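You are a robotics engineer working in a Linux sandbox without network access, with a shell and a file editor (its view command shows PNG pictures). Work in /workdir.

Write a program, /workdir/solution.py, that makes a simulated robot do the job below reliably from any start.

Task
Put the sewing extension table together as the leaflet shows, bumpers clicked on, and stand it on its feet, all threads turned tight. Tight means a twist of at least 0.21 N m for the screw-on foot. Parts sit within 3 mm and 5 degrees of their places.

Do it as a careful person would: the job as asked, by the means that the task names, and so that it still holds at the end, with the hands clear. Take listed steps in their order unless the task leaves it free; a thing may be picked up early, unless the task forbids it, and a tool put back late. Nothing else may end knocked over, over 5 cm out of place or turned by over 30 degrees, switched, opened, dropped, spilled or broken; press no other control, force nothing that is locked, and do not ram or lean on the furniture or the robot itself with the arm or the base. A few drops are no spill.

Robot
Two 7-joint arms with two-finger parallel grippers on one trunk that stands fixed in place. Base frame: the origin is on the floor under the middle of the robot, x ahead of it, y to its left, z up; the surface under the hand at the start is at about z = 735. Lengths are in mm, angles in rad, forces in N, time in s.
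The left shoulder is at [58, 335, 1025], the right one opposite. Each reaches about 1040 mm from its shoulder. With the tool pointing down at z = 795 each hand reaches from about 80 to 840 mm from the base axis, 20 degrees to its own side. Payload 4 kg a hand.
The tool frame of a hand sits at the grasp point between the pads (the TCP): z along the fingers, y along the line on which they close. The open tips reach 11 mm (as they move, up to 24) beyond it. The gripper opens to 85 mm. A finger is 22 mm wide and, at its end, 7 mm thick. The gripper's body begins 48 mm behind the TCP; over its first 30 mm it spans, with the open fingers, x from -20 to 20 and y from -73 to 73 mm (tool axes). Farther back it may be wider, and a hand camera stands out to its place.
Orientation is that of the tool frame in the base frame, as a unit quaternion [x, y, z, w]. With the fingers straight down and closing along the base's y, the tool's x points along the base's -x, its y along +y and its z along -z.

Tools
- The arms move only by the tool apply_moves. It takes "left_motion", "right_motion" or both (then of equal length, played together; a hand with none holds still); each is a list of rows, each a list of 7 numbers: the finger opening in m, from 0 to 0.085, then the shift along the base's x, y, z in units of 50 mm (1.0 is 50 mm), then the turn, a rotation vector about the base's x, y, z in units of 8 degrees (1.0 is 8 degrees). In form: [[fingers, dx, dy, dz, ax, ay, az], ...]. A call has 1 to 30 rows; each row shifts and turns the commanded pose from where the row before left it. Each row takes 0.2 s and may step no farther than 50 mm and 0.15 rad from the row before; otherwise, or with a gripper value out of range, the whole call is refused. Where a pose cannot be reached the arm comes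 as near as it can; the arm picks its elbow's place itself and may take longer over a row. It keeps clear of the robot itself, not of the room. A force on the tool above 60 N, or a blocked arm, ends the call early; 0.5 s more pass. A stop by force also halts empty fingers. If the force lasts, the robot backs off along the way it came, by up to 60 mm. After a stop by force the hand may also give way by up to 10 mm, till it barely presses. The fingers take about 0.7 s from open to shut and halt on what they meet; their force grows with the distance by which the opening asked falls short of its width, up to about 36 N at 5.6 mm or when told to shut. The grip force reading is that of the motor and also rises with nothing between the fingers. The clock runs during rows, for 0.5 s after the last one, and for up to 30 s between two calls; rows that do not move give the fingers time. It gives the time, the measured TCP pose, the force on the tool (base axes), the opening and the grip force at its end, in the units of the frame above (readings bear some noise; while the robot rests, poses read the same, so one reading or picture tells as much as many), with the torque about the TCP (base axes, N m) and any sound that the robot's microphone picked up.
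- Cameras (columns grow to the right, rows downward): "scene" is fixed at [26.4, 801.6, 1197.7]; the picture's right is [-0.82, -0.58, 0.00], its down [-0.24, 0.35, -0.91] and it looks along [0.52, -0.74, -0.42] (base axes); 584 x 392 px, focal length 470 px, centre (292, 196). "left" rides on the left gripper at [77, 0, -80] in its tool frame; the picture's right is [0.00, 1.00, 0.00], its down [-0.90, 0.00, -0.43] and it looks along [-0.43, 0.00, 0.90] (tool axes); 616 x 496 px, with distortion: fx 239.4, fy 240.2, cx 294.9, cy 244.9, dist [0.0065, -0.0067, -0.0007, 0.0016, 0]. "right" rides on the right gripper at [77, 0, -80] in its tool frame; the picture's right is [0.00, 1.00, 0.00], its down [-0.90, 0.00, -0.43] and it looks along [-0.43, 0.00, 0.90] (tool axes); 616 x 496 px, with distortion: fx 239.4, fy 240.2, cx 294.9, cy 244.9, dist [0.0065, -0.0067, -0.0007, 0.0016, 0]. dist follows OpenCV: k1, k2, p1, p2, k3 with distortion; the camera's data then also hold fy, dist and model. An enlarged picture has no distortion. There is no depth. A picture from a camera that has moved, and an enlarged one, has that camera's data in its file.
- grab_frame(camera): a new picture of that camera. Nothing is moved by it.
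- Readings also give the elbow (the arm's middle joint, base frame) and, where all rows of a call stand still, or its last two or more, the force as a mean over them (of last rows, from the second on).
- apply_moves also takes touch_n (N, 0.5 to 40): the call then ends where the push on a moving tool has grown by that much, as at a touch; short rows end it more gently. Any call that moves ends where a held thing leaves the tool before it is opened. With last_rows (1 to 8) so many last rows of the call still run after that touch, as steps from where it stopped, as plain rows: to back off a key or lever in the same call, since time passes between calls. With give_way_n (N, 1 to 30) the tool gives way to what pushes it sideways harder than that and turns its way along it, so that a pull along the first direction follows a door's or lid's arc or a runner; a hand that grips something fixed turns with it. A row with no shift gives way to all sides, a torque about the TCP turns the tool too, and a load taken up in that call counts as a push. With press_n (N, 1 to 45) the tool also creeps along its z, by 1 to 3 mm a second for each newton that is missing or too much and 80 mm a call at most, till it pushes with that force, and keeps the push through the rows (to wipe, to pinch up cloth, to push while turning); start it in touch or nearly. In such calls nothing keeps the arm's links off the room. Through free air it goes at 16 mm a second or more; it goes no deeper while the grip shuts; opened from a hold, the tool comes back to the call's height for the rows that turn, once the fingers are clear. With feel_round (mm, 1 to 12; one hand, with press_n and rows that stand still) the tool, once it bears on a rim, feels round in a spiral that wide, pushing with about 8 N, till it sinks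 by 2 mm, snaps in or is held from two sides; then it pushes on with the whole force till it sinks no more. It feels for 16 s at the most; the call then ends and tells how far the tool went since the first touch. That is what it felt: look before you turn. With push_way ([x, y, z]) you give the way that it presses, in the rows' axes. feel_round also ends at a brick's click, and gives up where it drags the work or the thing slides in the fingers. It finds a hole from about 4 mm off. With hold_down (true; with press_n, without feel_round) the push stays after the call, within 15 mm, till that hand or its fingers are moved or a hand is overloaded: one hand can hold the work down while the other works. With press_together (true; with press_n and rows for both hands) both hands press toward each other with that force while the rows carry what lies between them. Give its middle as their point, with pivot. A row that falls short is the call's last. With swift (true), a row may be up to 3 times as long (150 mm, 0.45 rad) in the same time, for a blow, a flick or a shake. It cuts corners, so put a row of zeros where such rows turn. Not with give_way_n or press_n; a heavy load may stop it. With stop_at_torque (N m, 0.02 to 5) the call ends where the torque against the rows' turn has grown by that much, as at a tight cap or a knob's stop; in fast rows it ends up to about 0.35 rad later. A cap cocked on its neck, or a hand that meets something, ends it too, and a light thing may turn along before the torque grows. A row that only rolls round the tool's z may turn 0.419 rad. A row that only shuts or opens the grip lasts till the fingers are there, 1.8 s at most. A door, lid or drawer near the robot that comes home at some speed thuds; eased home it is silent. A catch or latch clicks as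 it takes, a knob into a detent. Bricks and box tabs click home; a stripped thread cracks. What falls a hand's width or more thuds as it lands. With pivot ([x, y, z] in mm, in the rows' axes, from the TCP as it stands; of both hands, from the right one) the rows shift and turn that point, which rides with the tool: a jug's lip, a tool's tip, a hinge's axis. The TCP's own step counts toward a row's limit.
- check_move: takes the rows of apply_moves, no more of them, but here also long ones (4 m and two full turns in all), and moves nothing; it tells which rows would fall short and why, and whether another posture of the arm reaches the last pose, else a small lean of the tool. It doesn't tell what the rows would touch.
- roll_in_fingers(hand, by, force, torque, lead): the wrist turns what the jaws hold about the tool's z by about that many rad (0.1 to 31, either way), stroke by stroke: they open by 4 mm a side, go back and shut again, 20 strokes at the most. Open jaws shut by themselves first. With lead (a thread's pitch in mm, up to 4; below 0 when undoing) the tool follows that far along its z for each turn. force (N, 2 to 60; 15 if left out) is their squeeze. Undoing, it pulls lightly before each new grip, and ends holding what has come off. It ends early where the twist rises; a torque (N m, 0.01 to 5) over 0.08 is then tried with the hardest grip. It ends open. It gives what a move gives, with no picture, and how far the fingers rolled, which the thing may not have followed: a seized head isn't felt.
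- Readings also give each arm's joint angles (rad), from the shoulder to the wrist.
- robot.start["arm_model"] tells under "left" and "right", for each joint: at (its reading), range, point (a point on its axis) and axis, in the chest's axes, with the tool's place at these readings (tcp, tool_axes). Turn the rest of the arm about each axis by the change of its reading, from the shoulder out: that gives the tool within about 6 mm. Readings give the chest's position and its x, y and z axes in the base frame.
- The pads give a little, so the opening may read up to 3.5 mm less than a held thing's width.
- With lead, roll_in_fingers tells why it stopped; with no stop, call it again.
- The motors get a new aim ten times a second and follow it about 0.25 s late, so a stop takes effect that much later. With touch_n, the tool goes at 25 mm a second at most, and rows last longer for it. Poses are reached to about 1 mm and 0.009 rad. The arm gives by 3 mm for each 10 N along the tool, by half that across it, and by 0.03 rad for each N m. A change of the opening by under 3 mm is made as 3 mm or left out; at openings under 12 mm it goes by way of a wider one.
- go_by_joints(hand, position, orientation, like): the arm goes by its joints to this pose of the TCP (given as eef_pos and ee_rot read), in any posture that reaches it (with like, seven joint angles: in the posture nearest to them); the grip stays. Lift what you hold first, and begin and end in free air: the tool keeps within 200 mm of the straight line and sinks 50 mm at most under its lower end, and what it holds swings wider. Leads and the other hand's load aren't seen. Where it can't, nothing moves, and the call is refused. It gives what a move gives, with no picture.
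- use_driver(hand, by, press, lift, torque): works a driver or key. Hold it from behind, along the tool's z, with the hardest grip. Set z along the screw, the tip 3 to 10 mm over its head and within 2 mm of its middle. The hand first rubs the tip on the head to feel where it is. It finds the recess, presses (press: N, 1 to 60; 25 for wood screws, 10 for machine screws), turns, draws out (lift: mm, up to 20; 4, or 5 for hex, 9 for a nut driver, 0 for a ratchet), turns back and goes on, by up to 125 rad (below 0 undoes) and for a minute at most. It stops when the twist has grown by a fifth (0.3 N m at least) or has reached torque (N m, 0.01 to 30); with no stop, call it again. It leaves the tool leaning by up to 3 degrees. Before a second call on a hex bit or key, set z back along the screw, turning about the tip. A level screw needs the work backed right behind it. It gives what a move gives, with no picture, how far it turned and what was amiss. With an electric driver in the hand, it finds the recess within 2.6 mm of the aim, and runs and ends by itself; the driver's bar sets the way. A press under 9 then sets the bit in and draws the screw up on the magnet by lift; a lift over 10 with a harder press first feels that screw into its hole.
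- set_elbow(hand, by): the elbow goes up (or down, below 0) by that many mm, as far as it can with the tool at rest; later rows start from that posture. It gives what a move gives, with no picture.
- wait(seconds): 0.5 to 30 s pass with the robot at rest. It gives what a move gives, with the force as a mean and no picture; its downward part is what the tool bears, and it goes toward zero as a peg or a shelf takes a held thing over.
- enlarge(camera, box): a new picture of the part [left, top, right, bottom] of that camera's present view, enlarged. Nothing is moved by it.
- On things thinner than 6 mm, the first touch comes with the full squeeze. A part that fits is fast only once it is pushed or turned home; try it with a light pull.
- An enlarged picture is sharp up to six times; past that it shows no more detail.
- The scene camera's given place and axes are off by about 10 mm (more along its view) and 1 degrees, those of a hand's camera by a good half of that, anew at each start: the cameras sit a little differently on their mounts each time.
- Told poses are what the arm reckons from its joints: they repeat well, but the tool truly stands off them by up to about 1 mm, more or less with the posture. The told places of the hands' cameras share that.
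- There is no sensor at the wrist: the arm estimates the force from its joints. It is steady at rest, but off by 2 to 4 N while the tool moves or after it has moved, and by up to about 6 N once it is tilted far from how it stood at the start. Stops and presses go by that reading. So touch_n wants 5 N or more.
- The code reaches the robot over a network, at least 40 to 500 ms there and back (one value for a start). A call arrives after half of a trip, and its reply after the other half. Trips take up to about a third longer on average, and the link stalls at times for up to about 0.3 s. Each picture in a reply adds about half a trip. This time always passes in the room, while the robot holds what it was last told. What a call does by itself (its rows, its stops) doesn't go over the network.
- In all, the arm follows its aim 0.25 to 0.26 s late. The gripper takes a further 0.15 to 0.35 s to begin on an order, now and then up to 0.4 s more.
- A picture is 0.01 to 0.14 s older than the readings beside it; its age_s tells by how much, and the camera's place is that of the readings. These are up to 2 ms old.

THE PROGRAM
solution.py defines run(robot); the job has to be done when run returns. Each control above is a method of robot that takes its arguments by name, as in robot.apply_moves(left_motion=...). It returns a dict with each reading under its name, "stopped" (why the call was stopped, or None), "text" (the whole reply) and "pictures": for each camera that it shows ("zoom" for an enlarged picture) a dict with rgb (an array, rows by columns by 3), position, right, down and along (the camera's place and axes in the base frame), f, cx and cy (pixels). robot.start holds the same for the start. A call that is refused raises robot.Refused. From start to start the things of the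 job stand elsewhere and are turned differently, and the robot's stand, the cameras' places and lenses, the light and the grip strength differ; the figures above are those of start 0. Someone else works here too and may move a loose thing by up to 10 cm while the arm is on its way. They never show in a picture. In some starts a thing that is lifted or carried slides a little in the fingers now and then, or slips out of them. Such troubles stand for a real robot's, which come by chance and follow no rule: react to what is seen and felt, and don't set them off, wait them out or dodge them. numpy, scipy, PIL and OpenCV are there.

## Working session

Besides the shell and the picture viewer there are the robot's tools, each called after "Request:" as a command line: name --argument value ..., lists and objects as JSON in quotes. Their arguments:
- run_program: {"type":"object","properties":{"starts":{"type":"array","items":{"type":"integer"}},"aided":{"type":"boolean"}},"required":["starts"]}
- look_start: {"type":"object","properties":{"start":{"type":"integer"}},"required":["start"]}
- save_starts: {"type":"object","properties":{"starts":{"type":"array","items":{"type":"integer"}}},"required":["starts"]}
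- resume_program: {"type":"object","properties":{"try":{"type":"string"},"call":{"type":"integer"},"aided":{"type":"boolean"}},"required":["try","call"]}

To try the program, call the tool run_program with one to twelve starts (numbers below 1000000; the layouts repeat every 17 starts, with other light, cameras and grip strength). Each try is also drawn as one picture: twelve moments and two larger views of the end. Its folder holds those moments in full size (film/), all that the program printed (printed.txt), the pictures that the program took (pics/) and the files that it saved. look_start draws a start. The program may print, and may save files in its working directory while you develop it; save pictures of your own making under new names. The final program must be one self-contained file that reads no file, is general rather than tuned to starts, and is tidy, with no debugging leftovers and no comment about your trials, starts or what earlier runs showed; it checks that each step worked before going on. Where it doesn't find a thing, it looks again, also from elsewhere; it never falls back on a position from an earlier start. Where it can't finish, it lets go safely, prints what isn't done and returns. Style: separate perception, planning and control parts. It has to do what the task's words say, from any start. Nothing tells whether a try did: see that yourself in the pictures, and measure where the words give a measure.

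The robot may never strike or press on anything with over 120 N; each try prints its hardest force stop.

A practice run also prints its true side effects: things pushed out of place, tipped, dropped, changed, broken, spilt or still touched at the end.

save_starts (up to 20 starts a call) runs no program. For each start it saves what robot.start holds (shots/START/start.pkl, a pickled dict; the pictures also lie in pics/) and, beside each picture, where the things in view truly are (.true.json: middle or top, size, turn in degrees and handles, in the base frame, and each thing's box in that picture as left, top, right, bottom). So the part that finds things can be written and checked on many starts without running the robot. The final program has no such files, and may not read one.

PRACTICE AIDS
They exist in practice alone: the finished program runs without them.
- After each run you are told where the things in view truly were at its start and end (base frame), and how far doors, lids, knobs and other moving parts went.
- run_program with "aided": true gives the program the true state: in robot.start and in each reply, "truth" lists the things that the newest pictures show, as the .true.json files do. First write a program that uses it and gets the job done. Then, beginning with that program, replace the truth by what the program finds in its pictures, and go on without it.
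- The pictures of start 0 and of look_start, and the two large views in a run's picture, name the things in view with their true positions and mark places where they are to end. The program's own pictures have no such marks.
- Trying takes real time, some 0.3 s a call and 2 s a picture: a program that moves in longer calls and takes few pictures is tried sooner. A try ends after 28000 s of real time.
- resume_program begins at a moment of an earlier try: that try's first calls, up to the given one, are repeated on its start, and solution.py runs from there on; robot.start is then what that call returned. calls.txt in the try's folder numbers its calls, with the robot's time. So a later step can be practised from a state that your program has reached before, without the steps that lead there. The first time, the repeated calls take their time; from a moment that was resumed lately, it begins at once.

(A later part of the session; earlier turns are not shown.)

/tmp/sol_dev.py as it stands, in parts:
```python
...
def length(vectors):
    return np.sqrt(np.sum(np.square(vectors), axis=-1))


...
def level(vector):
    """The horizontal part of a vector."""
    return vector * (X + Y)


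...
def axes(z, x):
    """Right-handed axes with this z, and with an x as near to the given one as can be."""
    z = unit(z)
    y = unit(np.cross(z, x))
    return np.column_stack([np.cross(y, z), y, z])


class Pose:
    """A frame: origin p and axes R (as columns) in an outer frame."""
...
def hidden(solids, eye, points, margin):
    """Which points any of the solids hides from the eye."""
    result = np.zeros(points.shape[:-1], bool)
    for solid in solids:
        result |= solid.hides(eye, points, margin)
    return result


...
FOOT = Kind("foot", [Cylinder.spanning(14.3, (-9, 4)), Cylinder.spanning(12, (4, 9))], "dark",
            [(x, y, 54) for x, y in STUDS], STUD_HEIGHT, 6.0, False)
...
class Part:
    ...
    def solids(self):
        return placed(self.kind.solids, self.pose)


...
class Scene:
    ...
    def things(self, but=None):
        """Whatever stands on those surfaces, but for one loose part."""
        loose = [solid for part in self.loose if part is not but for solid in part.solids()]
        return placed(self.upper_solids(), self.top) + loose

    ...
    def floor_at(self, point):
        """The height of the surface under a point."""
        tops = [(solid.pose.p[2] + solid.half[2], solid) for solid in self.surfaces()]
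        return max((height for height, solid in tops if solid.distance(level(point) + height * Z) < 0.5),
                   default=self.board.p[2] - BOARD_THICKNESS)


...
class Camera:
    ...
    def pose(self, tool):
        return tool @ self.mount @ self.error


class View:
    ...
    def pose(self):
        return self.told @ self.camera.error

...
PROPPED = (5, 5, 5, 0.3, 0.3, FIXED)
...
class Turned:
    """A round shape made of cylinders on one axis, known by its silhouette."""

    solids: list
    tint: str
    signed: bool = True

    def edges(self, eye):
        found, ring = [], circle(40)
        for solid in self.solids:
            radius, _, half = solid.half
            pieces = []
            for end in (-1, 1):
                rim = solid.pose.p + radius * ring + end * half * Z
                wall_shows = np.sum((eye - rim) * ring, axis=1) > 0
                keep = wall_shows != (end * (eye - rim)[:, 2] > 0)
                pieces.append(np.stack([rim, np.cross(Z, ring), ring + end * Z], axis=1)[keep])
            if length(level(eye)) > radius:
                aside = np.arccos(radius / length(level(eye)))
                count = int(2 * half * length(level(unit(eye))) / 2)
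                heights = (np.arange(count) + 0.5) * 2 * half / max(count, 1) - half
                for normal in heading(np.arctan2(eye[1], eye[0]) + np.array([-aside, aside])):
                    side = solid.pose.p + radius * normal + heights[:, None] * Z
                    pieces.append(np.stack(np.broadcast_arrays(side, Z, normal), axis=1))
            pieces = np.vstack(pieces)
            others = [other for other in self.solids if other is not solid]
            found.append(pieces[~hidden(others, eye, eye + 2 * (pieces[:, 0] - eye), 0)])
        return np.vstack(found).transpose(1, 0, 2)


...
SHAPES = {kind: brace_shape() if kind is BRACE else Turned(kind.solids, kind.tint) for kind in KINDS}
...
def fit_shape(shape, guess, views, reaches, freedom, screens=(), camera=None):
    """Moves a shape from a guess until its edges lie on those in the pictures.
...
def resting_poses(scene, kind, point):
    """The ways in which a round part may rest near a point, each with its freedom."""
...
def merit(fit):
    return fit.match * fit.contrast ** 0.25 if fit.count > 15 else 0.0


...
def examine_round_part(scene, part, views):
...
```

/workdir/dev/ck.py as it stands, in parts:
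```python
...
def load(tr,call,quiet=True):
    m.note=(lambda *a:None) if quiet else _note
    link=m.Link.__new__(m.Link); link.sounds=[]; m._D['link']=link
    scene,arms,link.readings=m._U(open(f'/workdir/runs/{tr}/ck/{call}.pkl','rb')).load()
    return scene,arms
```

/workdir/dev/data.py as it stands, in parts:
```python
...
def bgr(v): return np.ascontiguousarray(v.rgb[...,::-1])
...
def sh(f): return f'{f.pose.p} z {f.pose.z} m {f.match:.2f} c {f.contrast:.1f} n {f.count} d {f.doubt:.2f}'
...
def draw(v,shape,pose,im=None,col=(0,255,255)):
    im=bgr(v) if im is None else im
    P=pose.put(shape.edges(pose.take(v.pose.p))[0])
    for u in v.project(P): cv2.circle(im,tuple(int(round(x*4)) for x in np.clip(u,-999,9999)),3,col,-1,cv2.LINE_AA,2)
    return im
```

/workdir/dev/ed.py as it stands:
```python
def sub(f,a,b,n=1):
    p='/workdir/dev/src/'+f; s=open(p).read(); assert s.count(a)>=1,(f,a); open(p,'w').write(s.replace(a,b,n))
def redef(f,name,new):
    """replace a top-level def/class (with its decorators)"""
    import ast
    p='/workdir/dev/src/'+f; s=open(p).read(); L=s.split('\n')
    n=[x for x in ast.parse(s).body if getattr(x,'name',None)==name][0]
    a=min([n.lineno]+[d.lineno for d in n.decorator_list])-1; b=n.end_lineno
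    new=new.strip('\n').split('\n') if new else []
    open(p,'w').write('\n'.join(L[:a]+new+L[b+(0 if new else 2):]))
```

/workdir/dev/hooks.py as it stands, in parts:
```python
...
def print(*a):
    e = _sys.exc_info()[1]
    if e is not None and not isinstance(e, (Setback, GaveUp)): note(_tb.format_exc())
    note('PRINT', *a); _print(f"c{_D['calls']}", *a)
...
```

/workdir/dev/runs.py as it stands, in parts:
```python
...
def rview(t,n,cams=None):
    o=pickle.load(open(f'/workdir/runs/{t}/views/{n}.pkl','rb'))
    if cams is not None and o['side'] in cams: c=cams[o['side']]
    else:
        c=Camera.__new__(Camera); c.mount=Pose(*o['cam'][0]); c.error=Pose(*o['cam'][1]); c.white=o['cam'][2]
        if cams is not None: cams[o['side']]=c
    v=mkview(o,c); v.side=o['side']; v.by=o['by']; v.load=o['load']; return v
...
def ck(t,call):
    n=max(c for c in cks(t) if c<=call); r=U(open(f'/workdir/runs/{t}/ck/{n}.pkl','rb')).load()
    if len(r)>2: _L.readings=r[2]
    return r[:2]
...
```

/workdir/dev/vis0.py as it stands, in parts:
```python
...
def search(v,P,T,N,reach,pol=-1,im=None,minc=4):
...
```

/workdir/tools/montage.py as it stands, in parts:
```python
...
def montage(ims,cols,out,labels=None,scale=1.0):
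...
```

View /workdir/view/v.png

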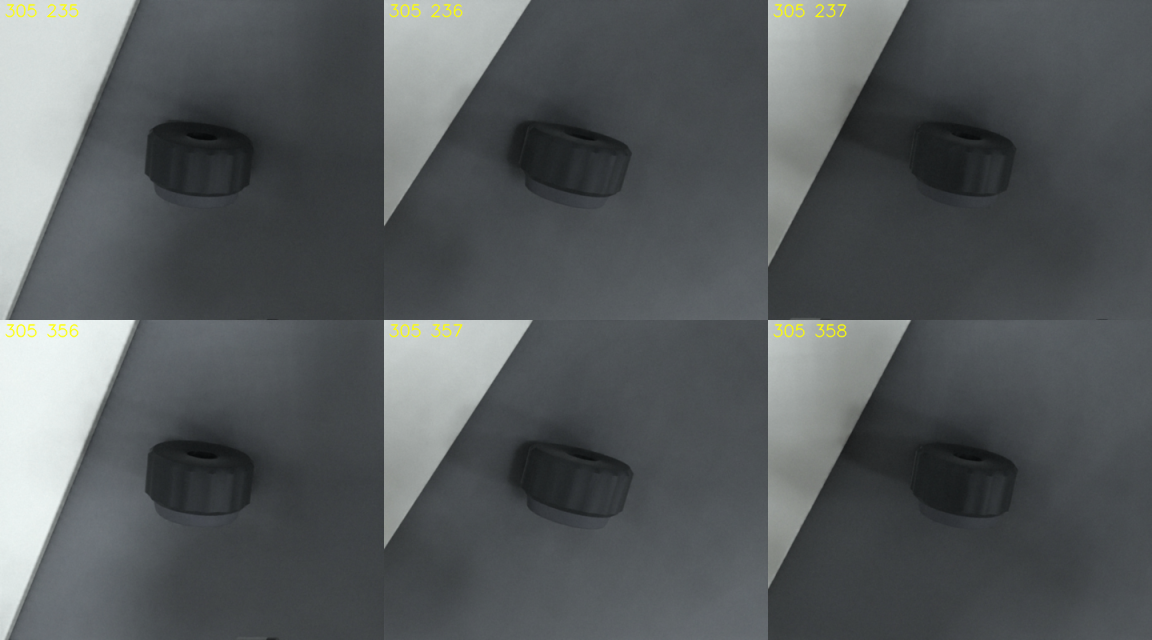

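```bash
cd /workdir; cat > /tmp/e4.py <<'EOF'
import sys; sys.path.insert(0,'/workdir/dev')
from runs import *
S.note=lambda *a:None
t='030_start305'; ims=[]
for call,n in ((647,235),(710,261),(813,303),(941,356)):
    scene,arms=ck(t,call); part=[p for p in scene.loose if length(level(p.pose.p-(434,241,0)))<10][0]
    views=[rview(t,n+i) for i in range(3)]
    shape=SHAPES[FOOT]; scr=scene.things(but=part)
    fits=[fit_shape(shape,g,views,(14,9,5,3,2),fr,scr) for g,fr in [(part.pose,PROPPED),*resting_poses(scene,FOOT,part.pose.p)]]
    print(call, 'floor',scene.floor_at(part.pose.p))
    for f in sorted(fits,key=merit,reverse=True)[:5]: print('  ',round(merit(f),2),sh(f))
    f=examine_round_part(scene,part,views); print('  ->',round(merit(f),2),sh(f))
    best=max((fit_shape(shape,Pose((433,240.5,758.3),axes(np.array([0.9,0.4,0])+s*Z,Z)),views,(5,3,2,1.5),PROPPED,scr) for s in (-0.45,-0.2,0,0.2,0.45)),key=merit)
    best2=max((fit_shape(shape,Pose((433,240.5,758.3),axes(-np.array([0.9,0.4,0])+s*Z,Z)),views,(5,3,2,1.5),PROPPED,scr) for s in (-0.45,-0.2,0,0.2,0.45)),key=merit)
    print('  hand',round(merit(best),2),sh(best)); print('  hand',round(merit(best2),2),sh(best2)); print('  cam',views[2].pose.p)
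    if call==647:
        for v in views: ims.append(draw(v,shape,max(best,best2,key=merit).pose,draw(v,shape,f.pose,np.clip(bgr(v)*2.2,0,255).astype('u1'),(0,0,255))))
montage(ims,3,'/workdir/view/v.png',None,0.8)
EOF
python3 /tmp/e4.py
```

```text
647 floor 744.1627642651281
   0.42 [431.62 241.13 758.53] z [-1.   -0.07 -0.  ] m 0.45 c 0.7 n 82 d 0.47
   0.4 [431.56 240.9  758.42] z [0.8 0.6 0. ] m 0.43 c 0.7 n 79 d 0.48
   0.37 [431.41 240.44 759.3 ] z [-0.23 -0.07  0.97] m 0.41 c 0.7 n 53 d 0.96
   0.34 [433.86 241.43 758.39] z [0.96 0.27 0.  ] m 0.38 c 0.6 n 68 d 0.47
   0.34 [430.86 239.9  758.43] z [-0.78 -0.62 -0.  ] m 0.39 c 0.6 n 70 d 0.48
  -> 0.6 [431.83 240.33 758.94] z [0.87 0.38 0.31] m 0.54 c 1.5 n 103 d 0.88
  hand 1.0 [433.81 241.52 758.3 ] z [0.94 0.31 0.15] m 0.78 c 2.7 n 143 d 0.72
  hand 0.67 [433.14 241.08 758.78] z [-0.93 -0.31 -0.18] m 0.59 c 1.7 n 109 d 0.78
  cam [364.69 200.47 957.54]
710 floor 744.3611713661885
   0.45 [431.71 240.53 758.98] z [-0.26 -0.14  0.96] m 0.46 c 0.9 n 58 d 0.97
   0.39 [431.7  241.1  758.64] z [-1.   -0.07 -0.  ] m 0.43 c 0.7 n 78 d 0.47
   0.37 [433.96 241.36 758.58] z [0.96 0.26 0.  ] m 0.39 c 0.7 n 71 d 0.47
   0.32 [431.85 240.91 758.6 ] z [0.82 0.57 0.  ] m 0.37 c 0.6 n 68 d 0.49
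   0.3 [432.3  240.72 753.49] z [ 0.  0. -1.] m 0.36 c 0.5 n 47 d 0.52
  -> 0.37 [431.72 241.09 758.62] z [-1.   -0.08 -0.  ] m 0.42 c 0.6 n 76 d 0.44
  hand 0.94 [434.19 241.67 757.66] z [0.94 0.32 0.15] m 0.75 c 2.5 n 138 d 0.71
  hand 0.46 [431.77 240.39 758.52] z [-0.87 -0.38 -0.31] m 0.46 c 1.0 n 87 d 0.86
  cam [361.93 200.38 957.01]
813 floor 744.2221822114288
   0.43 [431.74 241.25 758.49] z [-1.   -0.07 -0.  ] m 0.46 c 0.8 n 84 d 0.47
   0.38 [431.68 240.52 759.26] z [-0.24 -0.07  0.97] m 0.42 c 0.7 n 53 d 0.96
   0.36 [431.92 241.16 758.45] z [0.82 0.58 0.  ] m 0.40 c 0.6 n 74 d 0.48
   0.34 [432.99 240.43 758.49] z [-0.27 -0.96  0.  ] m 0.40 c 0.5 n 74 d 0.47
   0.34 [433.83 241.4  758.38] z [0.96 0.27 0.  ] m 0.38 c 0.6 n 69 d 0.47
  -> 0.62 [432.1  240.48 758.79] z [0.87 0.38 0.31] m 0.55 c 1.6 n 104 d 0.83
  hand 0.97 [433.75 241.37 758.94] z [0.94 0.31 0.15] m 0.77 c 2.6 n 141 d 0.72
  hand 0.46 [431.73 240.35 759.03] z [-0.87 -0.37 -0.31] m 0.45 c 1.1 n 85 d 0.90
  cam [364.36 201.27 957.72]
941 floor 744.0333076207941
   0.48 [431.66 240.38 759.55] z [-0.29 -0.11  0.95] m 0.48 c 0.9 n 61 d 0.95
   0.41 [431.78 241.11 758.35] z [-1.   -0.07 -0.  ] m 0.44 c 0.8 n 80 d 0.47
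   0.37 [432.07 241.06 758.25] z [0.81 0.58 0.  ] m 0.41 c 0.7 n 76 d 0.48
   0.33 [431.12 239.94 758.25] z [-0.78 -0.63 -0.  ] m 0.38 c 0.6 n 70 d 0.48
   0.29 [434.45 241.77 758.21] z [0.96 0.29 0.  ] m 0.33 c 0.6 n 59 d 0.47
  -> 0.36 [431.86 240.98 758.21] z [0.8  0.61 0.  ] m 0.40 c 0.6 n 73 d 0.46
  hand 0.93 [434.04 241.5  758.43] z [0.94 0.32 0.15] m 0.74 c 2.5 n 136 d 0.72
  hand 0.56 [432.95 240.87 759.81] z [-0.93 -0.33 -0.18] m 0.52 c 1.3 n 97 d 0.81
  cam [364.77 199.23 957.  ]
```

View /workdir/view/v.png

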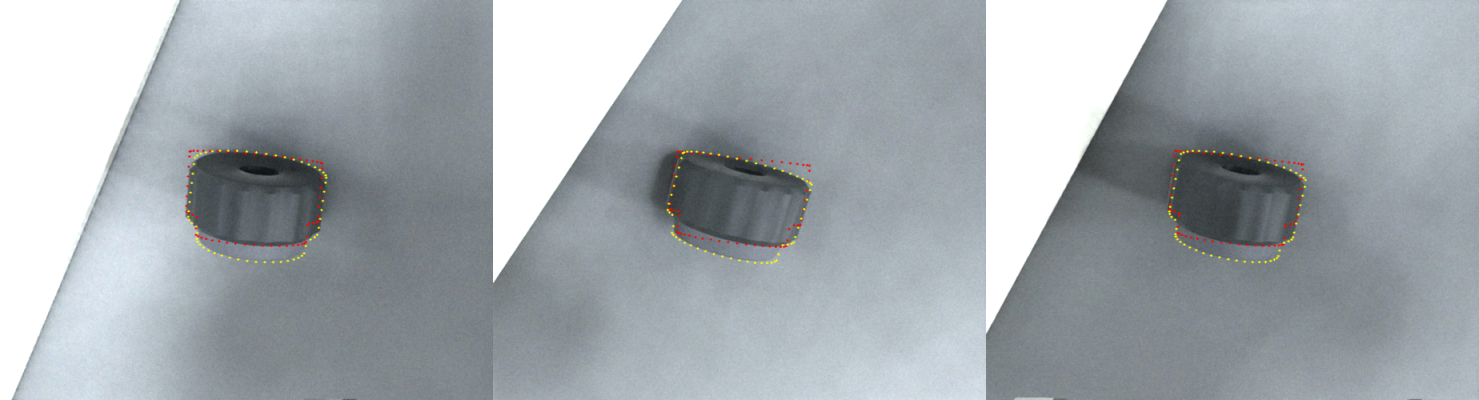

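```bash
cd /workdir; cat > /tmp/collect.py <<'EOF'
# collects (try, checkpoint, first view, kind, planned pose) of all close looks
import sys,re,glob,pickle,os
out=[]
for f in sorted(glob.glob('/workdir/runs/0[23]*/log.txt')):
    t=f.split('/')[-2]; ckn=None; plan=None
    for l in open(f):
        m=re.match(r'\s*\d+\s+[\d.]+ c(\d+) v(\d+) (\S+)(.*)',l)
        if not m: continue
        c,v,w,r=int(m[1]),int(m[2]),m[3],m[4]
        if w=='CHECKPOINT': ckn=c
        if w=='plan_next' and 'None' not in r: plan=(r.split()[1],[float(x) for x in re.search(r'P\[([^\]]*)\]',r)[1].split()]); first=True
        if w=='examine' and plan and first and ckn: out.append((t,ckn,v-3,*plan,r.strip()[:70])); first=False
pickle.dump(out,open('/tmp/looks.pkl','wb')); print(len(out),sum(o[3]=='foot' for o in out))
EOF
python3 /tmp/collect.py
cat > /tmp/e5.py <<'EOF'
import sys; sys.path.insert(0,'/workdir/dev')
from runs import *
S.note=lambda *a:None
kind,out=sys.argv[1],sys.argv[2]; res={}
for t,call,n,k,p,r in pickle.load(open('/tmp/looks.pkl','rb')):
    if k!=kind: continue
    try:
        scene,arms=ck(t,call); part=min(scene.loose,key=lambda q:length(q.pose.p-p)); views=[rview(t,n+i) for i in range(3)]
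    except Exception as e: continue
    if length(part.pose.p-p)>3: continue
    f=examine_round_part(scene,part,views); res[t,n]=(f.pose.p,f.pose.z,merit(f),f.doubt)
pickle.dump(res,open(out,'wb')); print(len(res))
EOF
cp /tmp/sol_dev.py /tmp/x.py; time python3 /tmp/e5.py foot /tmp/old_foot.pkl
python3 - <<'EOF'
import sys; sys.path.insert(0,'/workdir/dev')
from ed import *
sub('22_fitting.py','''            found.append(pieces[~hidden(others, eye, eye + 2 * (pieces[:, 0] - eye), 0)])''','''            depth = 1 if solid is self.solids[0] else 2
            found.append(pieces[~hidden(others, eye, eye + depth * (pieces[:, 0] - eye), 0)])''')
sub('22_fitting.py','''    """A round shape made of cylinders on one axis, known by its silhouette."""''','''    """A round shape made of cylinders on one axis, known by its silhouette. The first also shows against the rest."""''')
EOF
python3 /tmp/e5.py foot /tmp/new_foot.pkl
cat > /tmp/cmp.py <<'EOF'
import pickle,numpy as np,sys
np.set_printoptions(precision=2,suppress=True,linewidth=200)
a,b=(pickle.load(open(f,'rb')) for f in sys.argv[1:3]); ds=[]
for k in a:
    d=np.linalg.norm(a[k][0]-b[k][0]); ang=np.degrees(np.arccos(np.clip(a[k][1]@b[k][1],-1,1))); ds.append(d)
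    if d>0.4 or ang>2 or min(a[k][2],b[k][2])<0.8: print(k,'old',a[k][0],a[k][1],round(a[k][2],2),'new',b[k][0],b[k][1],round(b[k][2],2))
print(np.percentile(ds,[50,90]),np.mean([x[2] for x in a.values()]),np.mean([x[2] for x in b.values()]))
EOF
python3 /tmp/cmp.py /tmp/old_foot.pkl /tmp/new_foot.pkl
```

```text
666 182
182
182
('023_start69', 178) old [ 578.82 -295.19  749.79] [0. 0. 1.] 0.74 new [ 578.82 -295.19  749.79] [0. 0. 1.] 0.74
('030_start300', 292) old [442.31 292.65 758.18] [ 0.07 -1.    0.  ] 0.76 new [442.31 292.65 758.18] [ 0.07 -1.    0.  ] 0.76
('030_start300', 371) old [ 446.75 -310.82  753.43] [-0. -0.  1.] 0.67 new [ 446.75 -310.82  753.43] [-0. -0.  1.] 0.67
('030_start303', 247) old [628.21  69.32 758.17] [-0.48 -0.88  0.05] 0.58 new [628.21  69.32 758.17] [-0.48 -0.88  0.05] 0.58
('030_start303', 276) old [ 273.81 -183.27  743.33] [-0. -0.  1.] 0.12 new [ 273.81 -183.27  743.33] [-0. -0.  1.] 0.12
('030_start305', 235) old [431.83 240.33 758.94] [0.87 0.38 0.31] 0.6 new [434.13 241.74 757.93] [0.94 0.32 0.12] 1.0
('030_start305', 261) old [431.72 241.09 758.62] [-1.   -0.08 -0.  ] 0.37 new [434.48 241.85 757.35] [0.94 0.32 0.12] 1.04
('030_start305', 288) old [431.82 241.54 758.41] [-1.   -0.06 -0.  ] 0.38 new [434.22 241.86 757.71] [0.94 0.32 0.12] 1.08
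('030_start305', 303) old [432.1  240.48 758.79] [0.87 0.38 0.31] 0.62 new [434.08 241.7  758.49] [0.94 0.32 0.12] 1.0
('030_start305', 329) old [431.83 241.21 758.6 ] [-1.   -0.08 -0.  ] 0.39 new [434.3  241.63 757.7 ] [0.94 0.32 0.12] 0.99
('030_start305', 356) old [431.86 240.98 758.21] [0.8  0.61 0.  ] 0.36 new [434.32 241.68 758.17] [0.94 0.32 0.12] 0.98
('030_start306', 419) old [505.08 300.61 758.08] [0.49 0.87 0.  ] 0.73 new [505.08 300.61 758.08] [0.49 0.87 0.  ] 0.73
[0. 0.] 1.223595623745785 1.242990280591744
real	2m16.342s
user	2m15.311s
sys	0m0.655s
```

```bash
cd /workdir; F='DROP|PRINT|plan_next|examine|taken|stopped|in hand|slide'; echo 300; sed -n '/ c82 /,/ c232 /p' runs/030_start300/log.txt | grep -E "$F" | cut -c7-190 | head -22; sed -n '/ c763 /,/ c870 /p' runs/030_start300/log.txt | grep -E "$F" | cut -c7-190 | head -12; echo 303; sed -n '/ c551 /,/ c760 /p' runs/030_start303/log.txt | grep -E "$F|list_loose" | grep -v "in hand\|slide\|stopped" | cut -c7-200 | head -24
```

```text
300
 191.4 c82 v33 PRINT Trying again: the bumper slipped out of the fingers.
 237.5 c113 v45 plan_next left bumper P[541.34  18.42 757.92] z[0. 0. 1.] yaw 0.00 direct [38. 28.  8.] tool P[541.34  18.42 776.92] z[ 0.  0. -1.] yaw -165.00 slack 8.0
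 263.7 c121 v48 examine P[541.76  18.21 757.92] z[ 0.02  0.01 -1.  ] yaw -0.00 moved [ 0.42 -0.21 -0.  ]
 280.3 c125 v49 taken [ 0.27 -0.81 -0.02] 18.00
 280.3 c126 v50 in hand <[-2.26 -0.01 26.19] tilt [-0.   38.43] m1.00 c7.2 n28 d2.58>
 297.6 c129 v50   stopped apply_moves stopped in row 2 (left hand): the held thing left the tool; the commanded pose is now the measured one
 297.6 c129 v50 PRINT Trying again: the bumper met something on its way down.
 352.2 c161 v62 plan_next left bumper P[467.52 113.55 758.85] z[0. 0. 1.] yaw 0.00 direct [38. 28.  8.] tool P[467.52 113.55 777.85] z[ 0.  0. -1.] yaw -165.00 slack 8.0
 372.8 c168 v65 examine P[467.96 113.58 758.81] z[-0.06  1.    0.  ] yaw -87.29 moved [ 0.44  0.03 -0.04]
 384.4 c172 v66 taken [-0.35 -0.08  0.13] 17.60
 384.4 c173 v67 in hand <[-2.34 -0.   26.96] tilt [-0.  37.5] m1.00 c7.5 n28 d2.50>
 399.4 c177 v67   stopped apply_moves stopped in row 13 (left hand): the force on the tool changed by as much as was asked; the commanded pose now l
 402.3 c179 v67 plan_next left bumper P[490.88 389.62 752.49] z[-0.  0.  1.] yaw -89.36 direct [38. 28.  8.] tool P[490.88 389.62 771.49] z[ 0.  0. -1.] yaw -30.00 slack 8.0
 407.8 c185 v70 examine P[491.59 389.   752.15] z[ 0.   -0.01  1.  ] yaw 0.00 moved [ 0.71 -0.63 -0.33]
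 415.5 c189 v71 taken [-0.01 -0.6   0.33] 17.60
 415.5 c190 v72 in hand <[-1.58 -0.03 21.2 ] tilt [ 0.   -2.89] m1.00 c6.2 n28 d1.94>
 429.1 c198 v76 in hand <[-1.87 -0.03 21.62] tilt [ 0.   -3.98] m1.00 c7.3 n28 d2.03>
 429.1 c198 v76 slide 0.24
 445.6 c209 v78 plan_next right bumper P[ 576.41 -217.98  752.13] z[0. 0. 1.] yaw 0.00 direct [ 38. -28.   8.] tool P[ 576.41 -217.98  771.13] z[ 0.  0. -1.] yaw 90.00 slack 8.0
 460.5 c219 v81 examine P[ 576.42 -218.04  751.62] z[-0.01  0.02  1.  ] yaw 0.00 moved [ 0.01 -0.06 -0.51]
 468.2 c223 v82 taken [-0.44 -0.47 -0.29] 17.60
 468.2 c224 v83 in hand <[-1.98 -0.14 20.88] tilt [ 0.   -1.92] m0.93 c5.8 n25 d2.07>
1324.5 c763 v275 PRINT Trying again: the foot slipped out of the fingers.
1379.8 c794 v287 plan_next left foot P[366.95 216.47 753.31] z[0. 0. 1.] yaw 0.00 direct [-125.   85.   63.] tool P[366.95 216.47 769.98] z[ 0.  0. -1.] yaw -75.00 slack 8.0
1395.1 c801 v290 examine P[367.18 216.06 752.91] z[ 0. -0. -1.] yaw 0.00 moved [ 0.22 -0.42 -0.4 ]
1414.3 c805 v291 taken [ 0.15  1.21 -0.68] 28.40
1414.3 c806 v292 in hand <[ 3.73  0.02 20.56] tilt [ 0.  43.9] m0.72 c4.9 n26 d2.16>
1432.0 c811 v292   stopped apply_moves stopped in row 8 (left hand): the force on the tool changed by as much as was asked; the commanded pose now li
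1435.5 c813 v292 plan_next left foot P[442.01 289.07 758.16] z[ 0.01 -1.    0.  ] yaw -89.73 shift [-125.  -85.   63.] tool P[442.19 273.17 771.2 ] z[-0.01  0.62 -0.79] yaw -89.36 slac
1443.5 c819 v295 examine P[442.31 292.67 758.19] z[ 0.07 -1.    0.  ] yaw 92.90 moved [0.3  3.6  0.03]
1455.5 c823 v296 taken [ 0.45 -0.58 -0.67] 28.80
1455.5 c824 v297 in hand <[-3.61  0.   19.48] tilt [ -0.   -51.08] m0.90 c12.6 n27 d1.98>
1466.8 c828 v297   stopped apply_moves stopped in row 3 (left hand): the held thing left the tool; the commanded pose is now the measured one
1466.8 c828 v297 PRINT Trying again: the foot met something on its way down.
303
1020.7 c551 v199 PRINT Trying again: the foot slipped out of the fingers.
1078.0 c582 v211 list_loose_parts foot[336. 192. 753.] foot[329. -20. 753.] foot[629.  72. 758.]
1125.6 c607 v222 list_loose_parts foot[336. 192. 753.] foot[329. -20. 753.] foot[629.  72. 758.]
1125.6 c607 v222 plan_next right foot P[335.69 191.76 753.28] z[0. 0. 1.] yaw 0.00 direct [125. -85.  63.] tool P[335.69 191.76 769.95] z[ 0.  0. -1.] yaw 180.00 slack 8.0
1136.2 c615 v225 examine P[335.33 192.1  752.62] z[-0.  0.  1.] yaw 0.00 moved [-0.36  0.34 -0.66]
1145.2 c619 v226 taken [ 0.62 -0.17 -0.01] 28.30
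1146.9 c621 v227 PRINT Trying again: the right hand cannot reach there.
1223.7 c671 v247 list_loose_parts foot[328. -20. 753.] foot[628.  72. 758.] foot[ 282. -183.  749.]
1223.7 c671 v247 plan_next left foot P[628.01  71.82 758.28] z[0. 0. 1.] yaw 0.00 direct [-125.  -85.   63.] tool P[628.01  71.82 774.95] z[ 0.  0. -1.] yaw -165.00 slack 8.0
1237.8 c679 v250 examine P[628.39  69.98 758.57] z[0.46 0.89 0.  ] yaw -116.93 moved [ 0.38 -1.84  0.29]
1257.8 c683 v251 taken [ 0.5  -0.43  0.64] 28.30
1280.6 c689 v252 plan_next left foot P[506.01 349.44 753.27] z[0. 0. 1.] yaw 89.95 direct [-125.   85.   63.] tool P[506.01 349.44 769.94] z[ 0.  0. -1.] yaw -135.00 slack 8.0
1286.9 c695 v255 examine P[506.09 347.92 753.16] z[0. 0. 1.] yaw -0.00 moved [ 0.08 -1.52 -0.1 ]
1295.8 c699 v256 taken [-0.76 -0.47  0.77] 28.30
1332.8 c717 v263 plan_next right foot P[328.38 -20.18 753.35] z[0. 0. 1.] yaw 0.00 direct [125.  85.  63.] tool P[328.38 -20.18 770.02] z[ 0.  0. -1.] yaw 165.00 slack 8.0
1343.9 c724 v266 examine P[328.55 -19.75 752.86] z[-0.  0.  1.] yaw 0.00 moved [ 0.17  0.43 -0.49]
1352.8 c728 v267 taken [ 0.37 -0.04  0.25] 28.80
1378.9 c750 v276 plan_next left foot P[ 281.77 -183.47  748.68] z[0. 0. 1.] yaw 0.00 direct [-125.  -85.   63.] tool P[ 281.77 -183.47  765.35] z[ 0.  0. -1.] yaw 165.00 slack 8.0
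1401.0 c758 v279 examine None moved None
1401.0 c758 v279 PRINT Trying again: the foot is not where it was.
1452.5 c790 v291 list_loose_parts foot[639.  95. 753.]
1452.5 c790 v291 plan_next left foot P[639.17  94.51 752.94] z[0. 0. 1.] yaw 0.00 direct [-125.  -85.   63.] tool P[639.17  94.51 769.61] z[ 0.  0. -1.] yaw -150.00 slack 8.0
1465.7 c798 v294 examine P[638.92  94.34 753.01] z[0. 0. 1.] yaw -0.00 moved [-0.25 -0.17  0.06]
1474.6 c802 v295 taken [-0.42  0.07 -0.74] 28.30
```

```bash
cd /workdir; F='DROP|PRINT|plan_next|examine|taken|slide|probe|line up'; echo 306; sed -n '/ c83 /,/ c400 /p' runs/030_start306/log.txt | grep -E "DROP|PRINT|plan_next|examine" | cut -c7-170 | head -16;  sed -n '/ c527 /,/ c900 /p' runs/030_start306/log.txt | grep -E "$F" | cut -c7-170 | head -60; echo 302;  sed -n '/ c300 /,/ c360 /p' runs/030_start302/log.txt | grep -E "$F|list_loose" | cut -c7-250; grep find_leaflet runs/030_start302/log.txt
```

```text
306
 187.5 c83 v33 PRINT Trying again: the bumper slipped out of the fingers.
 293.6 c139 v56 plan_next right bumper P[ 542.5  -326.2   751.84] z[0. 0. 1.] yaw 0.00 direct [ 38. -28.   8.] tool P[ 542.5  -326.2   770.84] z[ 0.  0. -1.] yaw 10
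 301.6 c146 v59 examine P[ 542.71 -326.12  751.34] z[0.   0.02 1.  ] yaw -0.00 moved [ 0.2   0.08 -0.49]
 336.7 c170 v67 plan_next None
 336.7 c170 v67 PRINT Trying again: no bumper was found that a hand can take.
 385.4 c202 v79 plan_next left bumper P[494.57 216.1  752.11] z[0. 0. 1.] yaw 0.00 direct [38. 28.  8.] tool P[494.57 216.1  771.11] z[ 0.  0. -1.] yaw -90.00 slack
 407.5 c209 v82 examine P[494.17 215.56 752.29] z[ 0.    0.02 -1.  ] yaw -0.00 moved [-0.4  -0.54  0.18]
 441.9 c219 v84 plan_next left bumper P[529.78 125.11 757.64] z[-0.  0. -1.] yaw -89.92 shift [38. 28.  8.] tool P[523.87 110.84 777.53] z[ 0.2   0.48 -0.86] yaw -1
 451.4 c225 v87 examine P[529.58 125.61 757.96] z[ 0.01  0.02 -1.  ] yaw -0.00 moved [-0.2   0.5   0.32]
 484.8 c236 v89 plan_next left bumper P[479.41 400.05 753.09] z[-0.5  -0.87  0.  ] yaw -95.02 shift [38. 28.  8.] tool P[471.71 386.66 772.97] z[ 0.26  0.45 -0.86] 
 492.2 c242 v92 examine P[479.86 401.   752.6 ] z[-0.5  -0.87 -0.  ] yaw -123.37 moved [ 0.45  0.96 -0.49]
 526.9 c254 v94 plan_next left bumper P[529.78 125.11 757.28] z[0. 0. 1.] yaw -119.92 direct [38. 28.  8.] tool P[529.78 125.11 776.28] z[ 0.  0. -1.] yaw 120.00 sl
 534.0 c261 v97 examine P[529.06 124.97 756.67] z[-0.    0.02  1.  ] yaw 0.00 moved [-0.73 -0.15 -0.61]
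 562.8 c282 v104 plan_next left brace P[710.45 239.64 745.59] z[ 0.21 -0.01  0.98] yaw -84.32 shift [ 0. 85.  4.] tool P[711.86 275.63 769.62] z[-0.18 -0.25 -0.95] 
 571.2 c290 v107 examine P[710.13 239.52 745.98] z[ 0.23 -0.    0.97] yaw -84.41 moved [-0.31 -0.12  0.39]
 595.4 c301 v109 plan_next left brace P[529.78 125.11 755.5 ] z[0. 0. 1.] yaw -119.92 direct [ 0. 85.  4.] tool P[544.75 151.12 777.  ] z[ 0.  0. -1.] yaw 60.08 sla
 969.0 c527 v187 PRINT Trying again: the leg slipped out of the fingers.
1072.3 c584 v210 plan_next left leg P[662.75 182.87 754.8 ] z[-1.    0.04  0.  ] yaw -23.58 shift [-125.  -85.   31.] tool P[662.75 182.87 776.2 ] z[ 0. -0. -1.] ya
1089.1 c592 v213 examine P[660.19 183.23 755.83] z[-1.    0.03  0.  ] yaw -1.39 moved [-2.56  0.36  1.04]
1099.2 c596 v214 taken [0.17 0.26 0.39] 20.40
1112.5 c602 v215 plan_next left leg P[554.55 300.15 752.25] z[-1. -0.  0.] yaw 0.15 shift [-125.  -85.   31.] tool P[543.79 300.13 768.46] z[ 0.62  0.   -0.79] yaw 
1117.4 c608 v218 examine P[555.31 299.42 752.8 ] z[ 1. -0.  0.] yaw 179.92 moved [ 0.76 -0.73  0.55]
1129.6 c612 v219 taken [ 0.   -0.97  0.37] 20.40
1145.8 c619 v220 plan_next left leg P[529.45 375.11 764.79] z[0. 0. 1.] yaw 120.08 direct [-125.  -85.   31.] tool P[529.45 375.11 784.69] z[ 0.  0. -1.] yaw 45.00 
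1153.7 c626 v223 examine P[529.05 375.79 766.29] z[0. 0. 1.] yaw -0.00 moved [-0.39  0.67  1.5 ]
1161.0 c630 v224 taken [-0.59 -0.15  0.18] 21.80
1168.5 c636 v227 line up 0.49 [-0.03 -0.37 -0.41]
1168.5 c637 v228 slide 0.11
1171.0 c638 v228 probe [0. 0. 0.] 5.40 [ 0.37  0.18 -5.4 ]
1174.8 c640 v228 probe [0. 0. 0.] 0.00 [0.47 0.48 0.  ]
1178.1 c643 v228 probe [0. 0. 0.] 0.00 [-0.13 -0.32  0.  ]
1181.5 c646 v228 probe [0.7 0.  0. ] 0.10 [ 0.77 -0.02 -0.1 ]
1184.9 c649 v228 probe [0.  0.7 0. ] -0.10 [-0.63  0.68  0.1 ]
1188.3 c652 v228 probe [-0.7  0.   0. ] 0.00 [-0.53 -0.52  0.  ]
1191.6 c655 v228 probe [-0.  -0.7  0. ] -0.20 [ 0.07 -0.52  0.2 ]
1195.0 c658 v228 probe [1.5 0.  0. ] -0.10 [1.77 0.48 0.1 ]
1198.6 c661 v228 probe [0.94 1.17 0.  ] 0.10 [ 1.17  1.08 -0.1 ]
1201.9 c664 v228 probe [-0.33  1.46  0.  ] 0.20 [-0.33  1.18 -0.2 ]
1205.3 c667 v228 probe [-1.35  0.65  0.  ] 0.20 [-1.13  0.98 -0.2 ]
1208.6 c670 v228 probe [-1.35 -0.65  0.  ] 0.20 [-1.63 -0.52 -0.2 ]
1212.1 c673 v228 probe [-0.33 -1.46  0.  ] 0.00 [ 0.17 -1.42  0.  ]
1215.5 c676 v228 probe [ 0.94 -1.17  0.  ] 0.20 [ 0.57 -1.22 -0.2 ]
1218.2 c678 v228 probe [0. 0. 0.] 0.00 [ 0.67 -1.12  0.  ]
1221.6 c681 v228 probe [0. 0. 0.] -0.30 [-0.43 -0.02  0.3 ]
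1225.2 c684 v228 probe [0.7 0.  0. ] -0.40 [ 1.07 -0.32  0.4 ]
1228.8 c687 v228 probe [0.  0.7 0. ] -0.40 [0.27 0.38 0.4 ]
1232.2 c690 v228 probe [-0.7  0.   0. ] -0.20 [-0.63 -0.02  0.2 ]
1235.6 c693 v228 probe [-0.  -0.7  0. ] -0.10 [ 0.07 -0.22  0.1 ]
1239.1 c696 v228 probe [1.5 0.  0. ] -0.10 [1.37 0.28 0.1 ]
1242.5 c699 v228 probe [0.94 1.17 0.  ] 0.00 [0.67 0.68 0.  ]
1246.1 c702 v228 probe [-0.33  1.46  0.  ] -0.10 [0.47 1.08 0.1 ]
1249.5 c705 v228 probe [-1.35  0.65  0.  ] -0.10 [-0.93  0.88  0.1 ]
1252.9 c708 v228 probe [-1.35 -0.65  0.  ] -0.10 [-1.63 -0.92  0.1 ]
1256.1 c711 v228 probe [-0.33 -1.46  0.  ] -0.20 [-0.43 -0.92  0.2 ]
1259.7 c714 v228 probe [ 0.94 -1.17  0.  ] -0.20 [ 0.97 -1.12  0.2 ]
1262.4 c716 v228 probe [0. 0. 0.] 0.00 [ 0.97 -1.02  0.  ]
1266.0 c719 v228 probe [0. 0. 0.] 0.00 [0.37 0.08 0.  ]
1269.7 c722 v228 probe [0.7 0.  0. ] 0.10 [ 0.67 -0.02 -0.1 ]
1272.9 c725 v228 probe [0.  0.7 0. ] 0.00 [0.37 0.38 0.  ]
1276.8 c728 v228 probe [-0.7  0.   0. ] 0.00 [-1.13  0.78  0.  ]
1280.8 c731 v228 probe [-0.  -0.7  0. ] 0.00 [-0.13 -0.02  0.  ]
1284.3 c734 v228 probe [1.5 0.  0. ] 0.00 [1.07 0.18 0.  ]
1287.7 c737 v228 probe [0.94 1.17 0.  ] 0.00 [0.77 0.98 0.  ]
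1291.0 c740 v228 probe [-0.33  1.46  0.  ] 0.00 [0.17 1.18 0.  ]
1294.4 c743 v228 probe [-1.35  0.65  0.  ] -0.10 [-2.23  0.68  0.1 ]
1297.7 c746 v228 probe [-1.35 -0.65  0.  ] 0.10 [-1.43 -0.02 -0.1 ]
1301.2 c749 v228 probe [-0.33 -1.46  0.  ] 0.10 [ 0.17 -1.52 -0.1 ]
1304.5 c752 v228 probe [ 0.94 -1.17  0.  ] 0.10 [ 1.37 -1.92 -0.1 ]
1304.5 c752 v228 PRINT Trying again: the leg did not go on.
1312.1 c759 v230 line up 1.02 [ 0.69 -0.41  0.29]
1313.0 c761 v231 line up 0.43 [-0.18  0.32  0.36]
1313.0 c762 v232 slide 0.17
1315.6 c763 v232 probe [0. 0. 0.] 5.41 [ 0.8  -0.36 -5.41]
1318.3 c765 v232 probe [0. 0. 0.] 0.20 [ 1.   -0.36 -0.2 ]
1321.9 c768 v232 probe [0. 0. 0.] 6.60 [-0.1   0.14 -6.6 ]
1325.0 c770 v232 probe [0. 0. 0.] 0.00 [ 0.5  -0.26  0.  ]
302
   79  154.4 c66 v28 find_leaflet P[944.99 156.35 783.77] z[ 0.44 -0.09  0.89] yaw -11.93 [103.  235.5 203.5]
```

```bash
cd /workdir; sed -n '/ c440 /,/ c641 /p' runs/030_start306/log.txt | grep -E "DROP|PRINT|list_loose|seat |CHECKP|stopped" | cut -c7-230 | head -40;  sed -n '/ c752 /,/ c1400 /p' runs/030_start306/log.txt | grep -E "PRINT|list_loose|seat |CHECKP|plan_next|slip on" | cut -c7-200 | head -50; python3 dev/runs.py 030_start306 4 0.6 200 201 224 225 226 227 229 230
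```

```text
 856.5 c455 v164   stopped apply_moves stopped in row 5 (right hand): the force on the tool changed by as much as was asked; the commanded pose now l
 859.2 c458 v165 seat brace <[445.46  49.92 752.74] tilt [-0.06 -0.02] m0.70 c5.7 n123 d0.86> [-0.07 -0.62  0.01]
 859.2 c458 v165 CHECKPOINT xxoo........
 881.5 c473 v170 CHECKPOINT xxoo........
 883.4 c474 v170 DROP leg near P[630.24 183.46 870.82] z[ 0.   -0.01  1.  ] yaw -147.84 seat [616.04 174.91 780.41]
 887.6 c477 v170 PRINT Trying again: the leg slipped out of the fingers.
 935.5 c509 v182 list_loose_parts leg[ 398. -301.  767.] leg[ 450. -230.  767.] leg[474. 250. 767.] leg[663. 183. 755.] foot[ 490. -390.  744.] foot[ 709. -134.  748.] foot[376. 368. 753.] foot[671. 410. 753.]
 935.5 c509 v182 CHECKPOINT xxoo........
 960.5 c522 v187 CHECKPOINT xxoo........
 964.9 c524 v187 DROP leg hover P[445.64 172.25 839.7 ] z[0. 0. 1.] yaw -89.68 seat [445.39 174.91 780.5 ]
 969.0 c527 v187 PRINT Trying again: the leg slipped out of the fingers.
1018.9 c559 v199 list_loose_parts leg[ 450. -229.  767.] leg[ 398. -301.  767.] leg[663. 183. 755.] foot[ 490. -389.  744.] foot[ 709. -135.  748.] foot[376. 368. 753.] foot[671. 410. 753.]
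1018.9 c559 v199 seat leg <[445.32 174.81 782.37] tilt [-0. -0.] m0.07 c0.0 n23 d1.78> [ 0.08 -0.    1.97]
1018.9 c559 v199 seat leg <[615.33 175.36 788.33] tilt [-0.01  0.  ] m0.04 c0.0 n13 d1.91> [-0.06  0.    7.93]
1018.9 c559 v199 seat leg <[445.93 -75.11 780.4 ] tilt [0. 0.] m0.00 c0.0 n0 d10.00> [0. 0. 0.]
1018.9 c559 v199 seat leg <[615.93 -74.69 780.4 ] tilt [0. 0.] m0.00 c0.0 n0 d10.00> [0. 0. 0.]
1072.3 c584 v210 list_loose_parts leg[ 450. -229.  767.] leg[ 398. -301.  767.] leg[663. 183. 755.] foot[ 490. -389.  744.] foot[ 709. -135.  748.] foot[376. 368. 753.] foot[671. 410. 753.]
1072.3 c584 v210 CHECKPOINT xxoo........
1101.0 c598 v215 CHECKPOINT xxoo........
1109.8 c600 v215   stopped apply_moves stopped in row 12 (left hand): the force on the tool changed by as much as was asked; the commanded pose now l
1112.5 c602 v215 CHECKPOINT xxoo........
1131.3 c614 v220 CHECKPOINT xxoo........
1143.3 c617 v220   stopped apply_moves stopped in row 12 (left hand): the force on the tool changed by as much as was asked; the commanded pose now l
1145.8 c619 v220 CHECKPOINT xxoo........
1162.9 c632 v225 CHECKPOINT xxoo........
1173.2 c639 v228   stopped apply_moves stopped in row 3 (left hand): the force on the tool changed by as much as was asked; the commanded pose now li
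1174.8 c640 v228   stopped apply_moves stopped in row 5 (left hand): the force on the tool changed by as much as was asked; the commanded pose now li
1178.1 c643 v228   stopped apply_moves stopped in row 6 (left hand): the force on the tool changed by as much as was asked; the commanded pose now li
1181.5 c646 v228   stopped apply_moves stopped in row 6 (left hand): the force on the tool changed by as much as was asked; the commanded pose now li
1184.9 c649 v228   stopped apply_moves stopped in row 6 (left hand): the force on the tool changed by as much as was asked; the commanded pose now li
1188.3 c652 v228   stopped apply_moves stopped in row 6 (left hand): the force on the tool changed by as much as was asked; the commanded pose now li
1191.6 c655 v228   stopped apply_moves stopped in row 6 (left hand): the force on the tool changed by as much as was asked; the commanded pose now li
1195.0 c658 v228   stopped apply_moves stopped in row 6 (left hand): the force on the tool changed by as much as was asked; the commanded pose now li
1198.6 c661 v228   stopped apply_moves stopped in row 7 (left hand): the force on the tool changed by as much as was asked; the commanded pose now li
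1201.9 c664 v228   stopped apply_moves stopped in row 6 (left hand): the force on the tool changed by as much as was asked; the commanded pose now li
1205.3 c667 v228   stopped apply_moves stopped in row 6 (left hand): the force on the tool changed by as much as was asked; the commanded pose now li
1208.6 c670 v228   stopped apply_moves stopped in row 6 (left hand): the force on the tool changed by as much as was asked; the commanded pose now li
1212.1 c673 v228   stopped apply_moves stopped in row 6 (left hand): the force on the tool changed by as much as was asked; the commanded pose now li
1215.5 c676 v228   stopped apply_moves stopped in row 6 (left hand): the force on the tool changed by as much as was asked; the commanded pose now li
1216.6 c677 v228   stopped apply_moves stopped in row 1 (left hand): the force on the tool changed by as much as was asked; the commanded pose now li
1304.5 c752 v228 PRINT Trying again: the leg did not go on.
1308.9 c755 v228 CHECKPOINT xxoo........
1409.0 c844 v232 PRINT Trying again: the leg did not go on.
1413.4 c847 v232 CHECKPOINT xxoo........
1468.6 c879 v244 list_loose_parts leg[ 398. -301.  768.] leg[ 450. -230.  768.] leg[504. 324. 768.] foot[ 490. -389.  744.] foot[ 709. -134.  749.] foot[376. 368. 754.] foot[671. 409. 753.]
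1468.6 c879 v244 seat leg <[445.96 172.08 781.65] tilt [-0.    0.01] m0.07 c0.0 n23 d1.63> [0.05 0.09 0.59]
1468.6 c879 v244 seat leg <[615.86 173.4  781.06] tilt [0. 0.] m0.00 c0.0 n0 d10.00> [0. 0. 0.]
1468.6 c879 v244 seat leg <[447.73 -77.86 781.06] tilt [0. 0.] m0.00 c0.0 n0 d10.00> [0. 0. 0.]
1468.6 c879 v244 seat leg <[617.72 -76.59 781.06] tilt [0. 0.] m0.00 c0.0 n0 d10.00> [0. 0. 0.]
1515.2 c902 v254 list_loose_parts leg[ 398. -301.  768.] leg[ 450. -230.  768.] leg[504. 324. 768.] foot[ 490. -389.  744.] foot[ 709. -134.  749.] foot[376. 368. 754.] foot[671. 409. 753.]
1515.2 c902 v254 CHECKPOINT xxoo........
1515.2 c902 v254 plan_next left leg P[504.44 324.11 768.3 ] z[-0. -0.  1.] yaw -0.00 direct [-125.  -85.   31.] tool P[504.44 324.11 788.2 ] z[ 0.  0. -1.] yaw -135.00 slack 8.0
1531.4 c914 v259 CHECKPOINT xxoo........
1671.2 c1034 v262 PRINT Trying again: the leg did not go on.
1675.6 c1037 v262 CHECKPOINT xxoo........
1814.0 c1159 v266 PRINT Trying again: the leg did not go on.
1818.3 c1162 v266 CHECKPOINT xxoo........
1870.4 c1192 v277 list_loose_parts leg[ 399. -301.  767.] leg[ 451. -229.  768.] leg[528. 376. 768.] foot[ 490. -389.  745.] foot[ 710. -135.  748.] foot[376. 367. 754.] foot[672. 411. 754.]
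1870.4 c1192 v277 seat leg <[444.74 170.93 782.12] tilt [-0.01 -0.  ] m0.06 c0.0 n18 d1.71> [-0.03  0.05  0.83]
1870.4 c1192 v277 seat leg <[614.68 173.21 781.29] tilt [0. 0.] m0.00 c0.0 n0 d10.00> [0. 0. 0.]
1870.4 c1192 v277 seat leg <[448.1  -79.08 781.29] tilt [0. 0.] m0.00 c0.0 n0 d10.00> [0. 0. 0.]
1870.4 c1192 v277 seat leg <[618.08 -76.77 781.29] tilt [0. 0.] m0.00 c0.0 n0 d10.00> [0. 0. 0.]
1916.0 c1212 v286 list_loose_parts leg[ 399. -301.  767.] leg[ 451. -229.  768.] leg[528. 376. 768.] foot[ 490. -389.  745.] foot[ 710. -135.  748.] foot[376. 367. 754.] foot[672. 411. 754.]
1916.0 c1212 v286 CHECKPOINT xxoo........
1916.0 c1212 v286 plan_next left leg P[527.95 375.55 768.32] z[-0. -0.  1.] yaw -0.00 direct [-125.  -85.   31.] tool P[527.95 375.55 788.22] z[ 0.  0. -1.] yaw -120.00 slack 8.0
1932.3 c1224 v291 CHECKPOINT xxoo........
1974.2 c1258 v294 slip on [-0.06  1.25  0.38] [ 0.2 -0.7  5.9]
1977.1 c1262 v296 seat leg <[444.62 171.93 781.73] tilt [0.09 0.02] m0.92 c3.5 n55 d0.75> [-0.14 -0.28  0.92]
1977.1 c1262 v296 CHECKPOINT xxooo.......
1977.1 c1262 v296 plan_next right leg P[ 450.73 -229.26  767.06] z[-0.  0.  1.] yaw 0.00 direct [125.  85.  31.] tool P[ 450.73 -229.26  786.96] z[ 0.  0. -1.] yaw 105.00 slack 8.0
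1997.6 c1276 v301 CHECKPOINT xxooo.......
2011.5 c1288 v306 slip on [-0.26  0.71  1.67] [-1.6  1.8  6.1]
2014.3 c1292 v308 seat leg <[619.08 -76.38 779.2 ] tilt [-0.06 -0.02] m1.00 c4.4 n58 d0.81> [-0.05  0.1  -0.8 ]
2014.3 c1292 v308 CHECKPOINT xxooo..o....
2014.3 c1292 v308 plan_next right leg P[ 398.8  -301.11  766.21] z[0. 0. 1.] yaw -0.00 direct [125. -85.  31.] tool P[ 398.8  -301.11  786.11] z[ 0.  0. -1.] yaw 105.00 slack 8.0
2029.4 c1304 v313 CHECKPOINT xxooo..o....
2047.0 c1321 v319 slip on [0.58 0.44 0.77] [-2.4  1.6  4. ]
2049.8 c1325 v321 seat leg <[449.81 -78.77 779.63] tilt [-0.07 -0.01] m1.00 c4.2 n58 d0.83> [0.01 0.64 0.02]
2049.8 c1325 v321 CHECKPOINT xxooo.oo....
2049.8 c1325 v321 plan_next None
2049.8 c1325 v321 PRINT Trying again: no leg was found that a hand can take.
2096.3 c1357 v333 list_loose_parts leg[483. 151. 761.] foot[ 710. -134.  748.] foot[ 490. -389.  744.] foot[376. 367. 754.] foot[673. 411. 753.]
2096.3 c1357 v333 CHECKPOINT xxooo.oo....
2096.3 c1357 v333 plan_next left leg P[483.33 150.53 760.71] z[-0.12  0.99 -0.  ] yaw 70.84 shift [-125.   85.   31.] tool P[487.22 151.   775.31] z[-0.26 -0.03 -0.97] yaw -173.33 slack 8.0
2124.5 c1370 v338 CHECKPOINT xxooo.oo....
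2136.0 c1374 v338 CHECKPOINT xxooo.oo....
2136.0 c1374 v338 plan_next left leg P[504.55 300.08 754.59] z[ 0.5  -0.87  0.  ] yaw 174.29 shift [-125.   85.   31.] tool P[499.15 309.39 770.8 ] z[ 0.31 -0.53 -0.79] yaw -59.92 slack 8.0
2161.7 c1387 v343 CHECKPOINT xxooo.oo....
2180.7 c1393 v343 CHECKPOINT xxooo.oo....
2180.7 c1393 v343 plan_next left leg P[529.45 375.11 766.42] z[0. 0. 1.] yaw 120.08 direct [-125.   85.   31.] tool P[529.45 375.11 786.32] z[ 0.  0. -1.] yaw 45.00 slack 8.0
```

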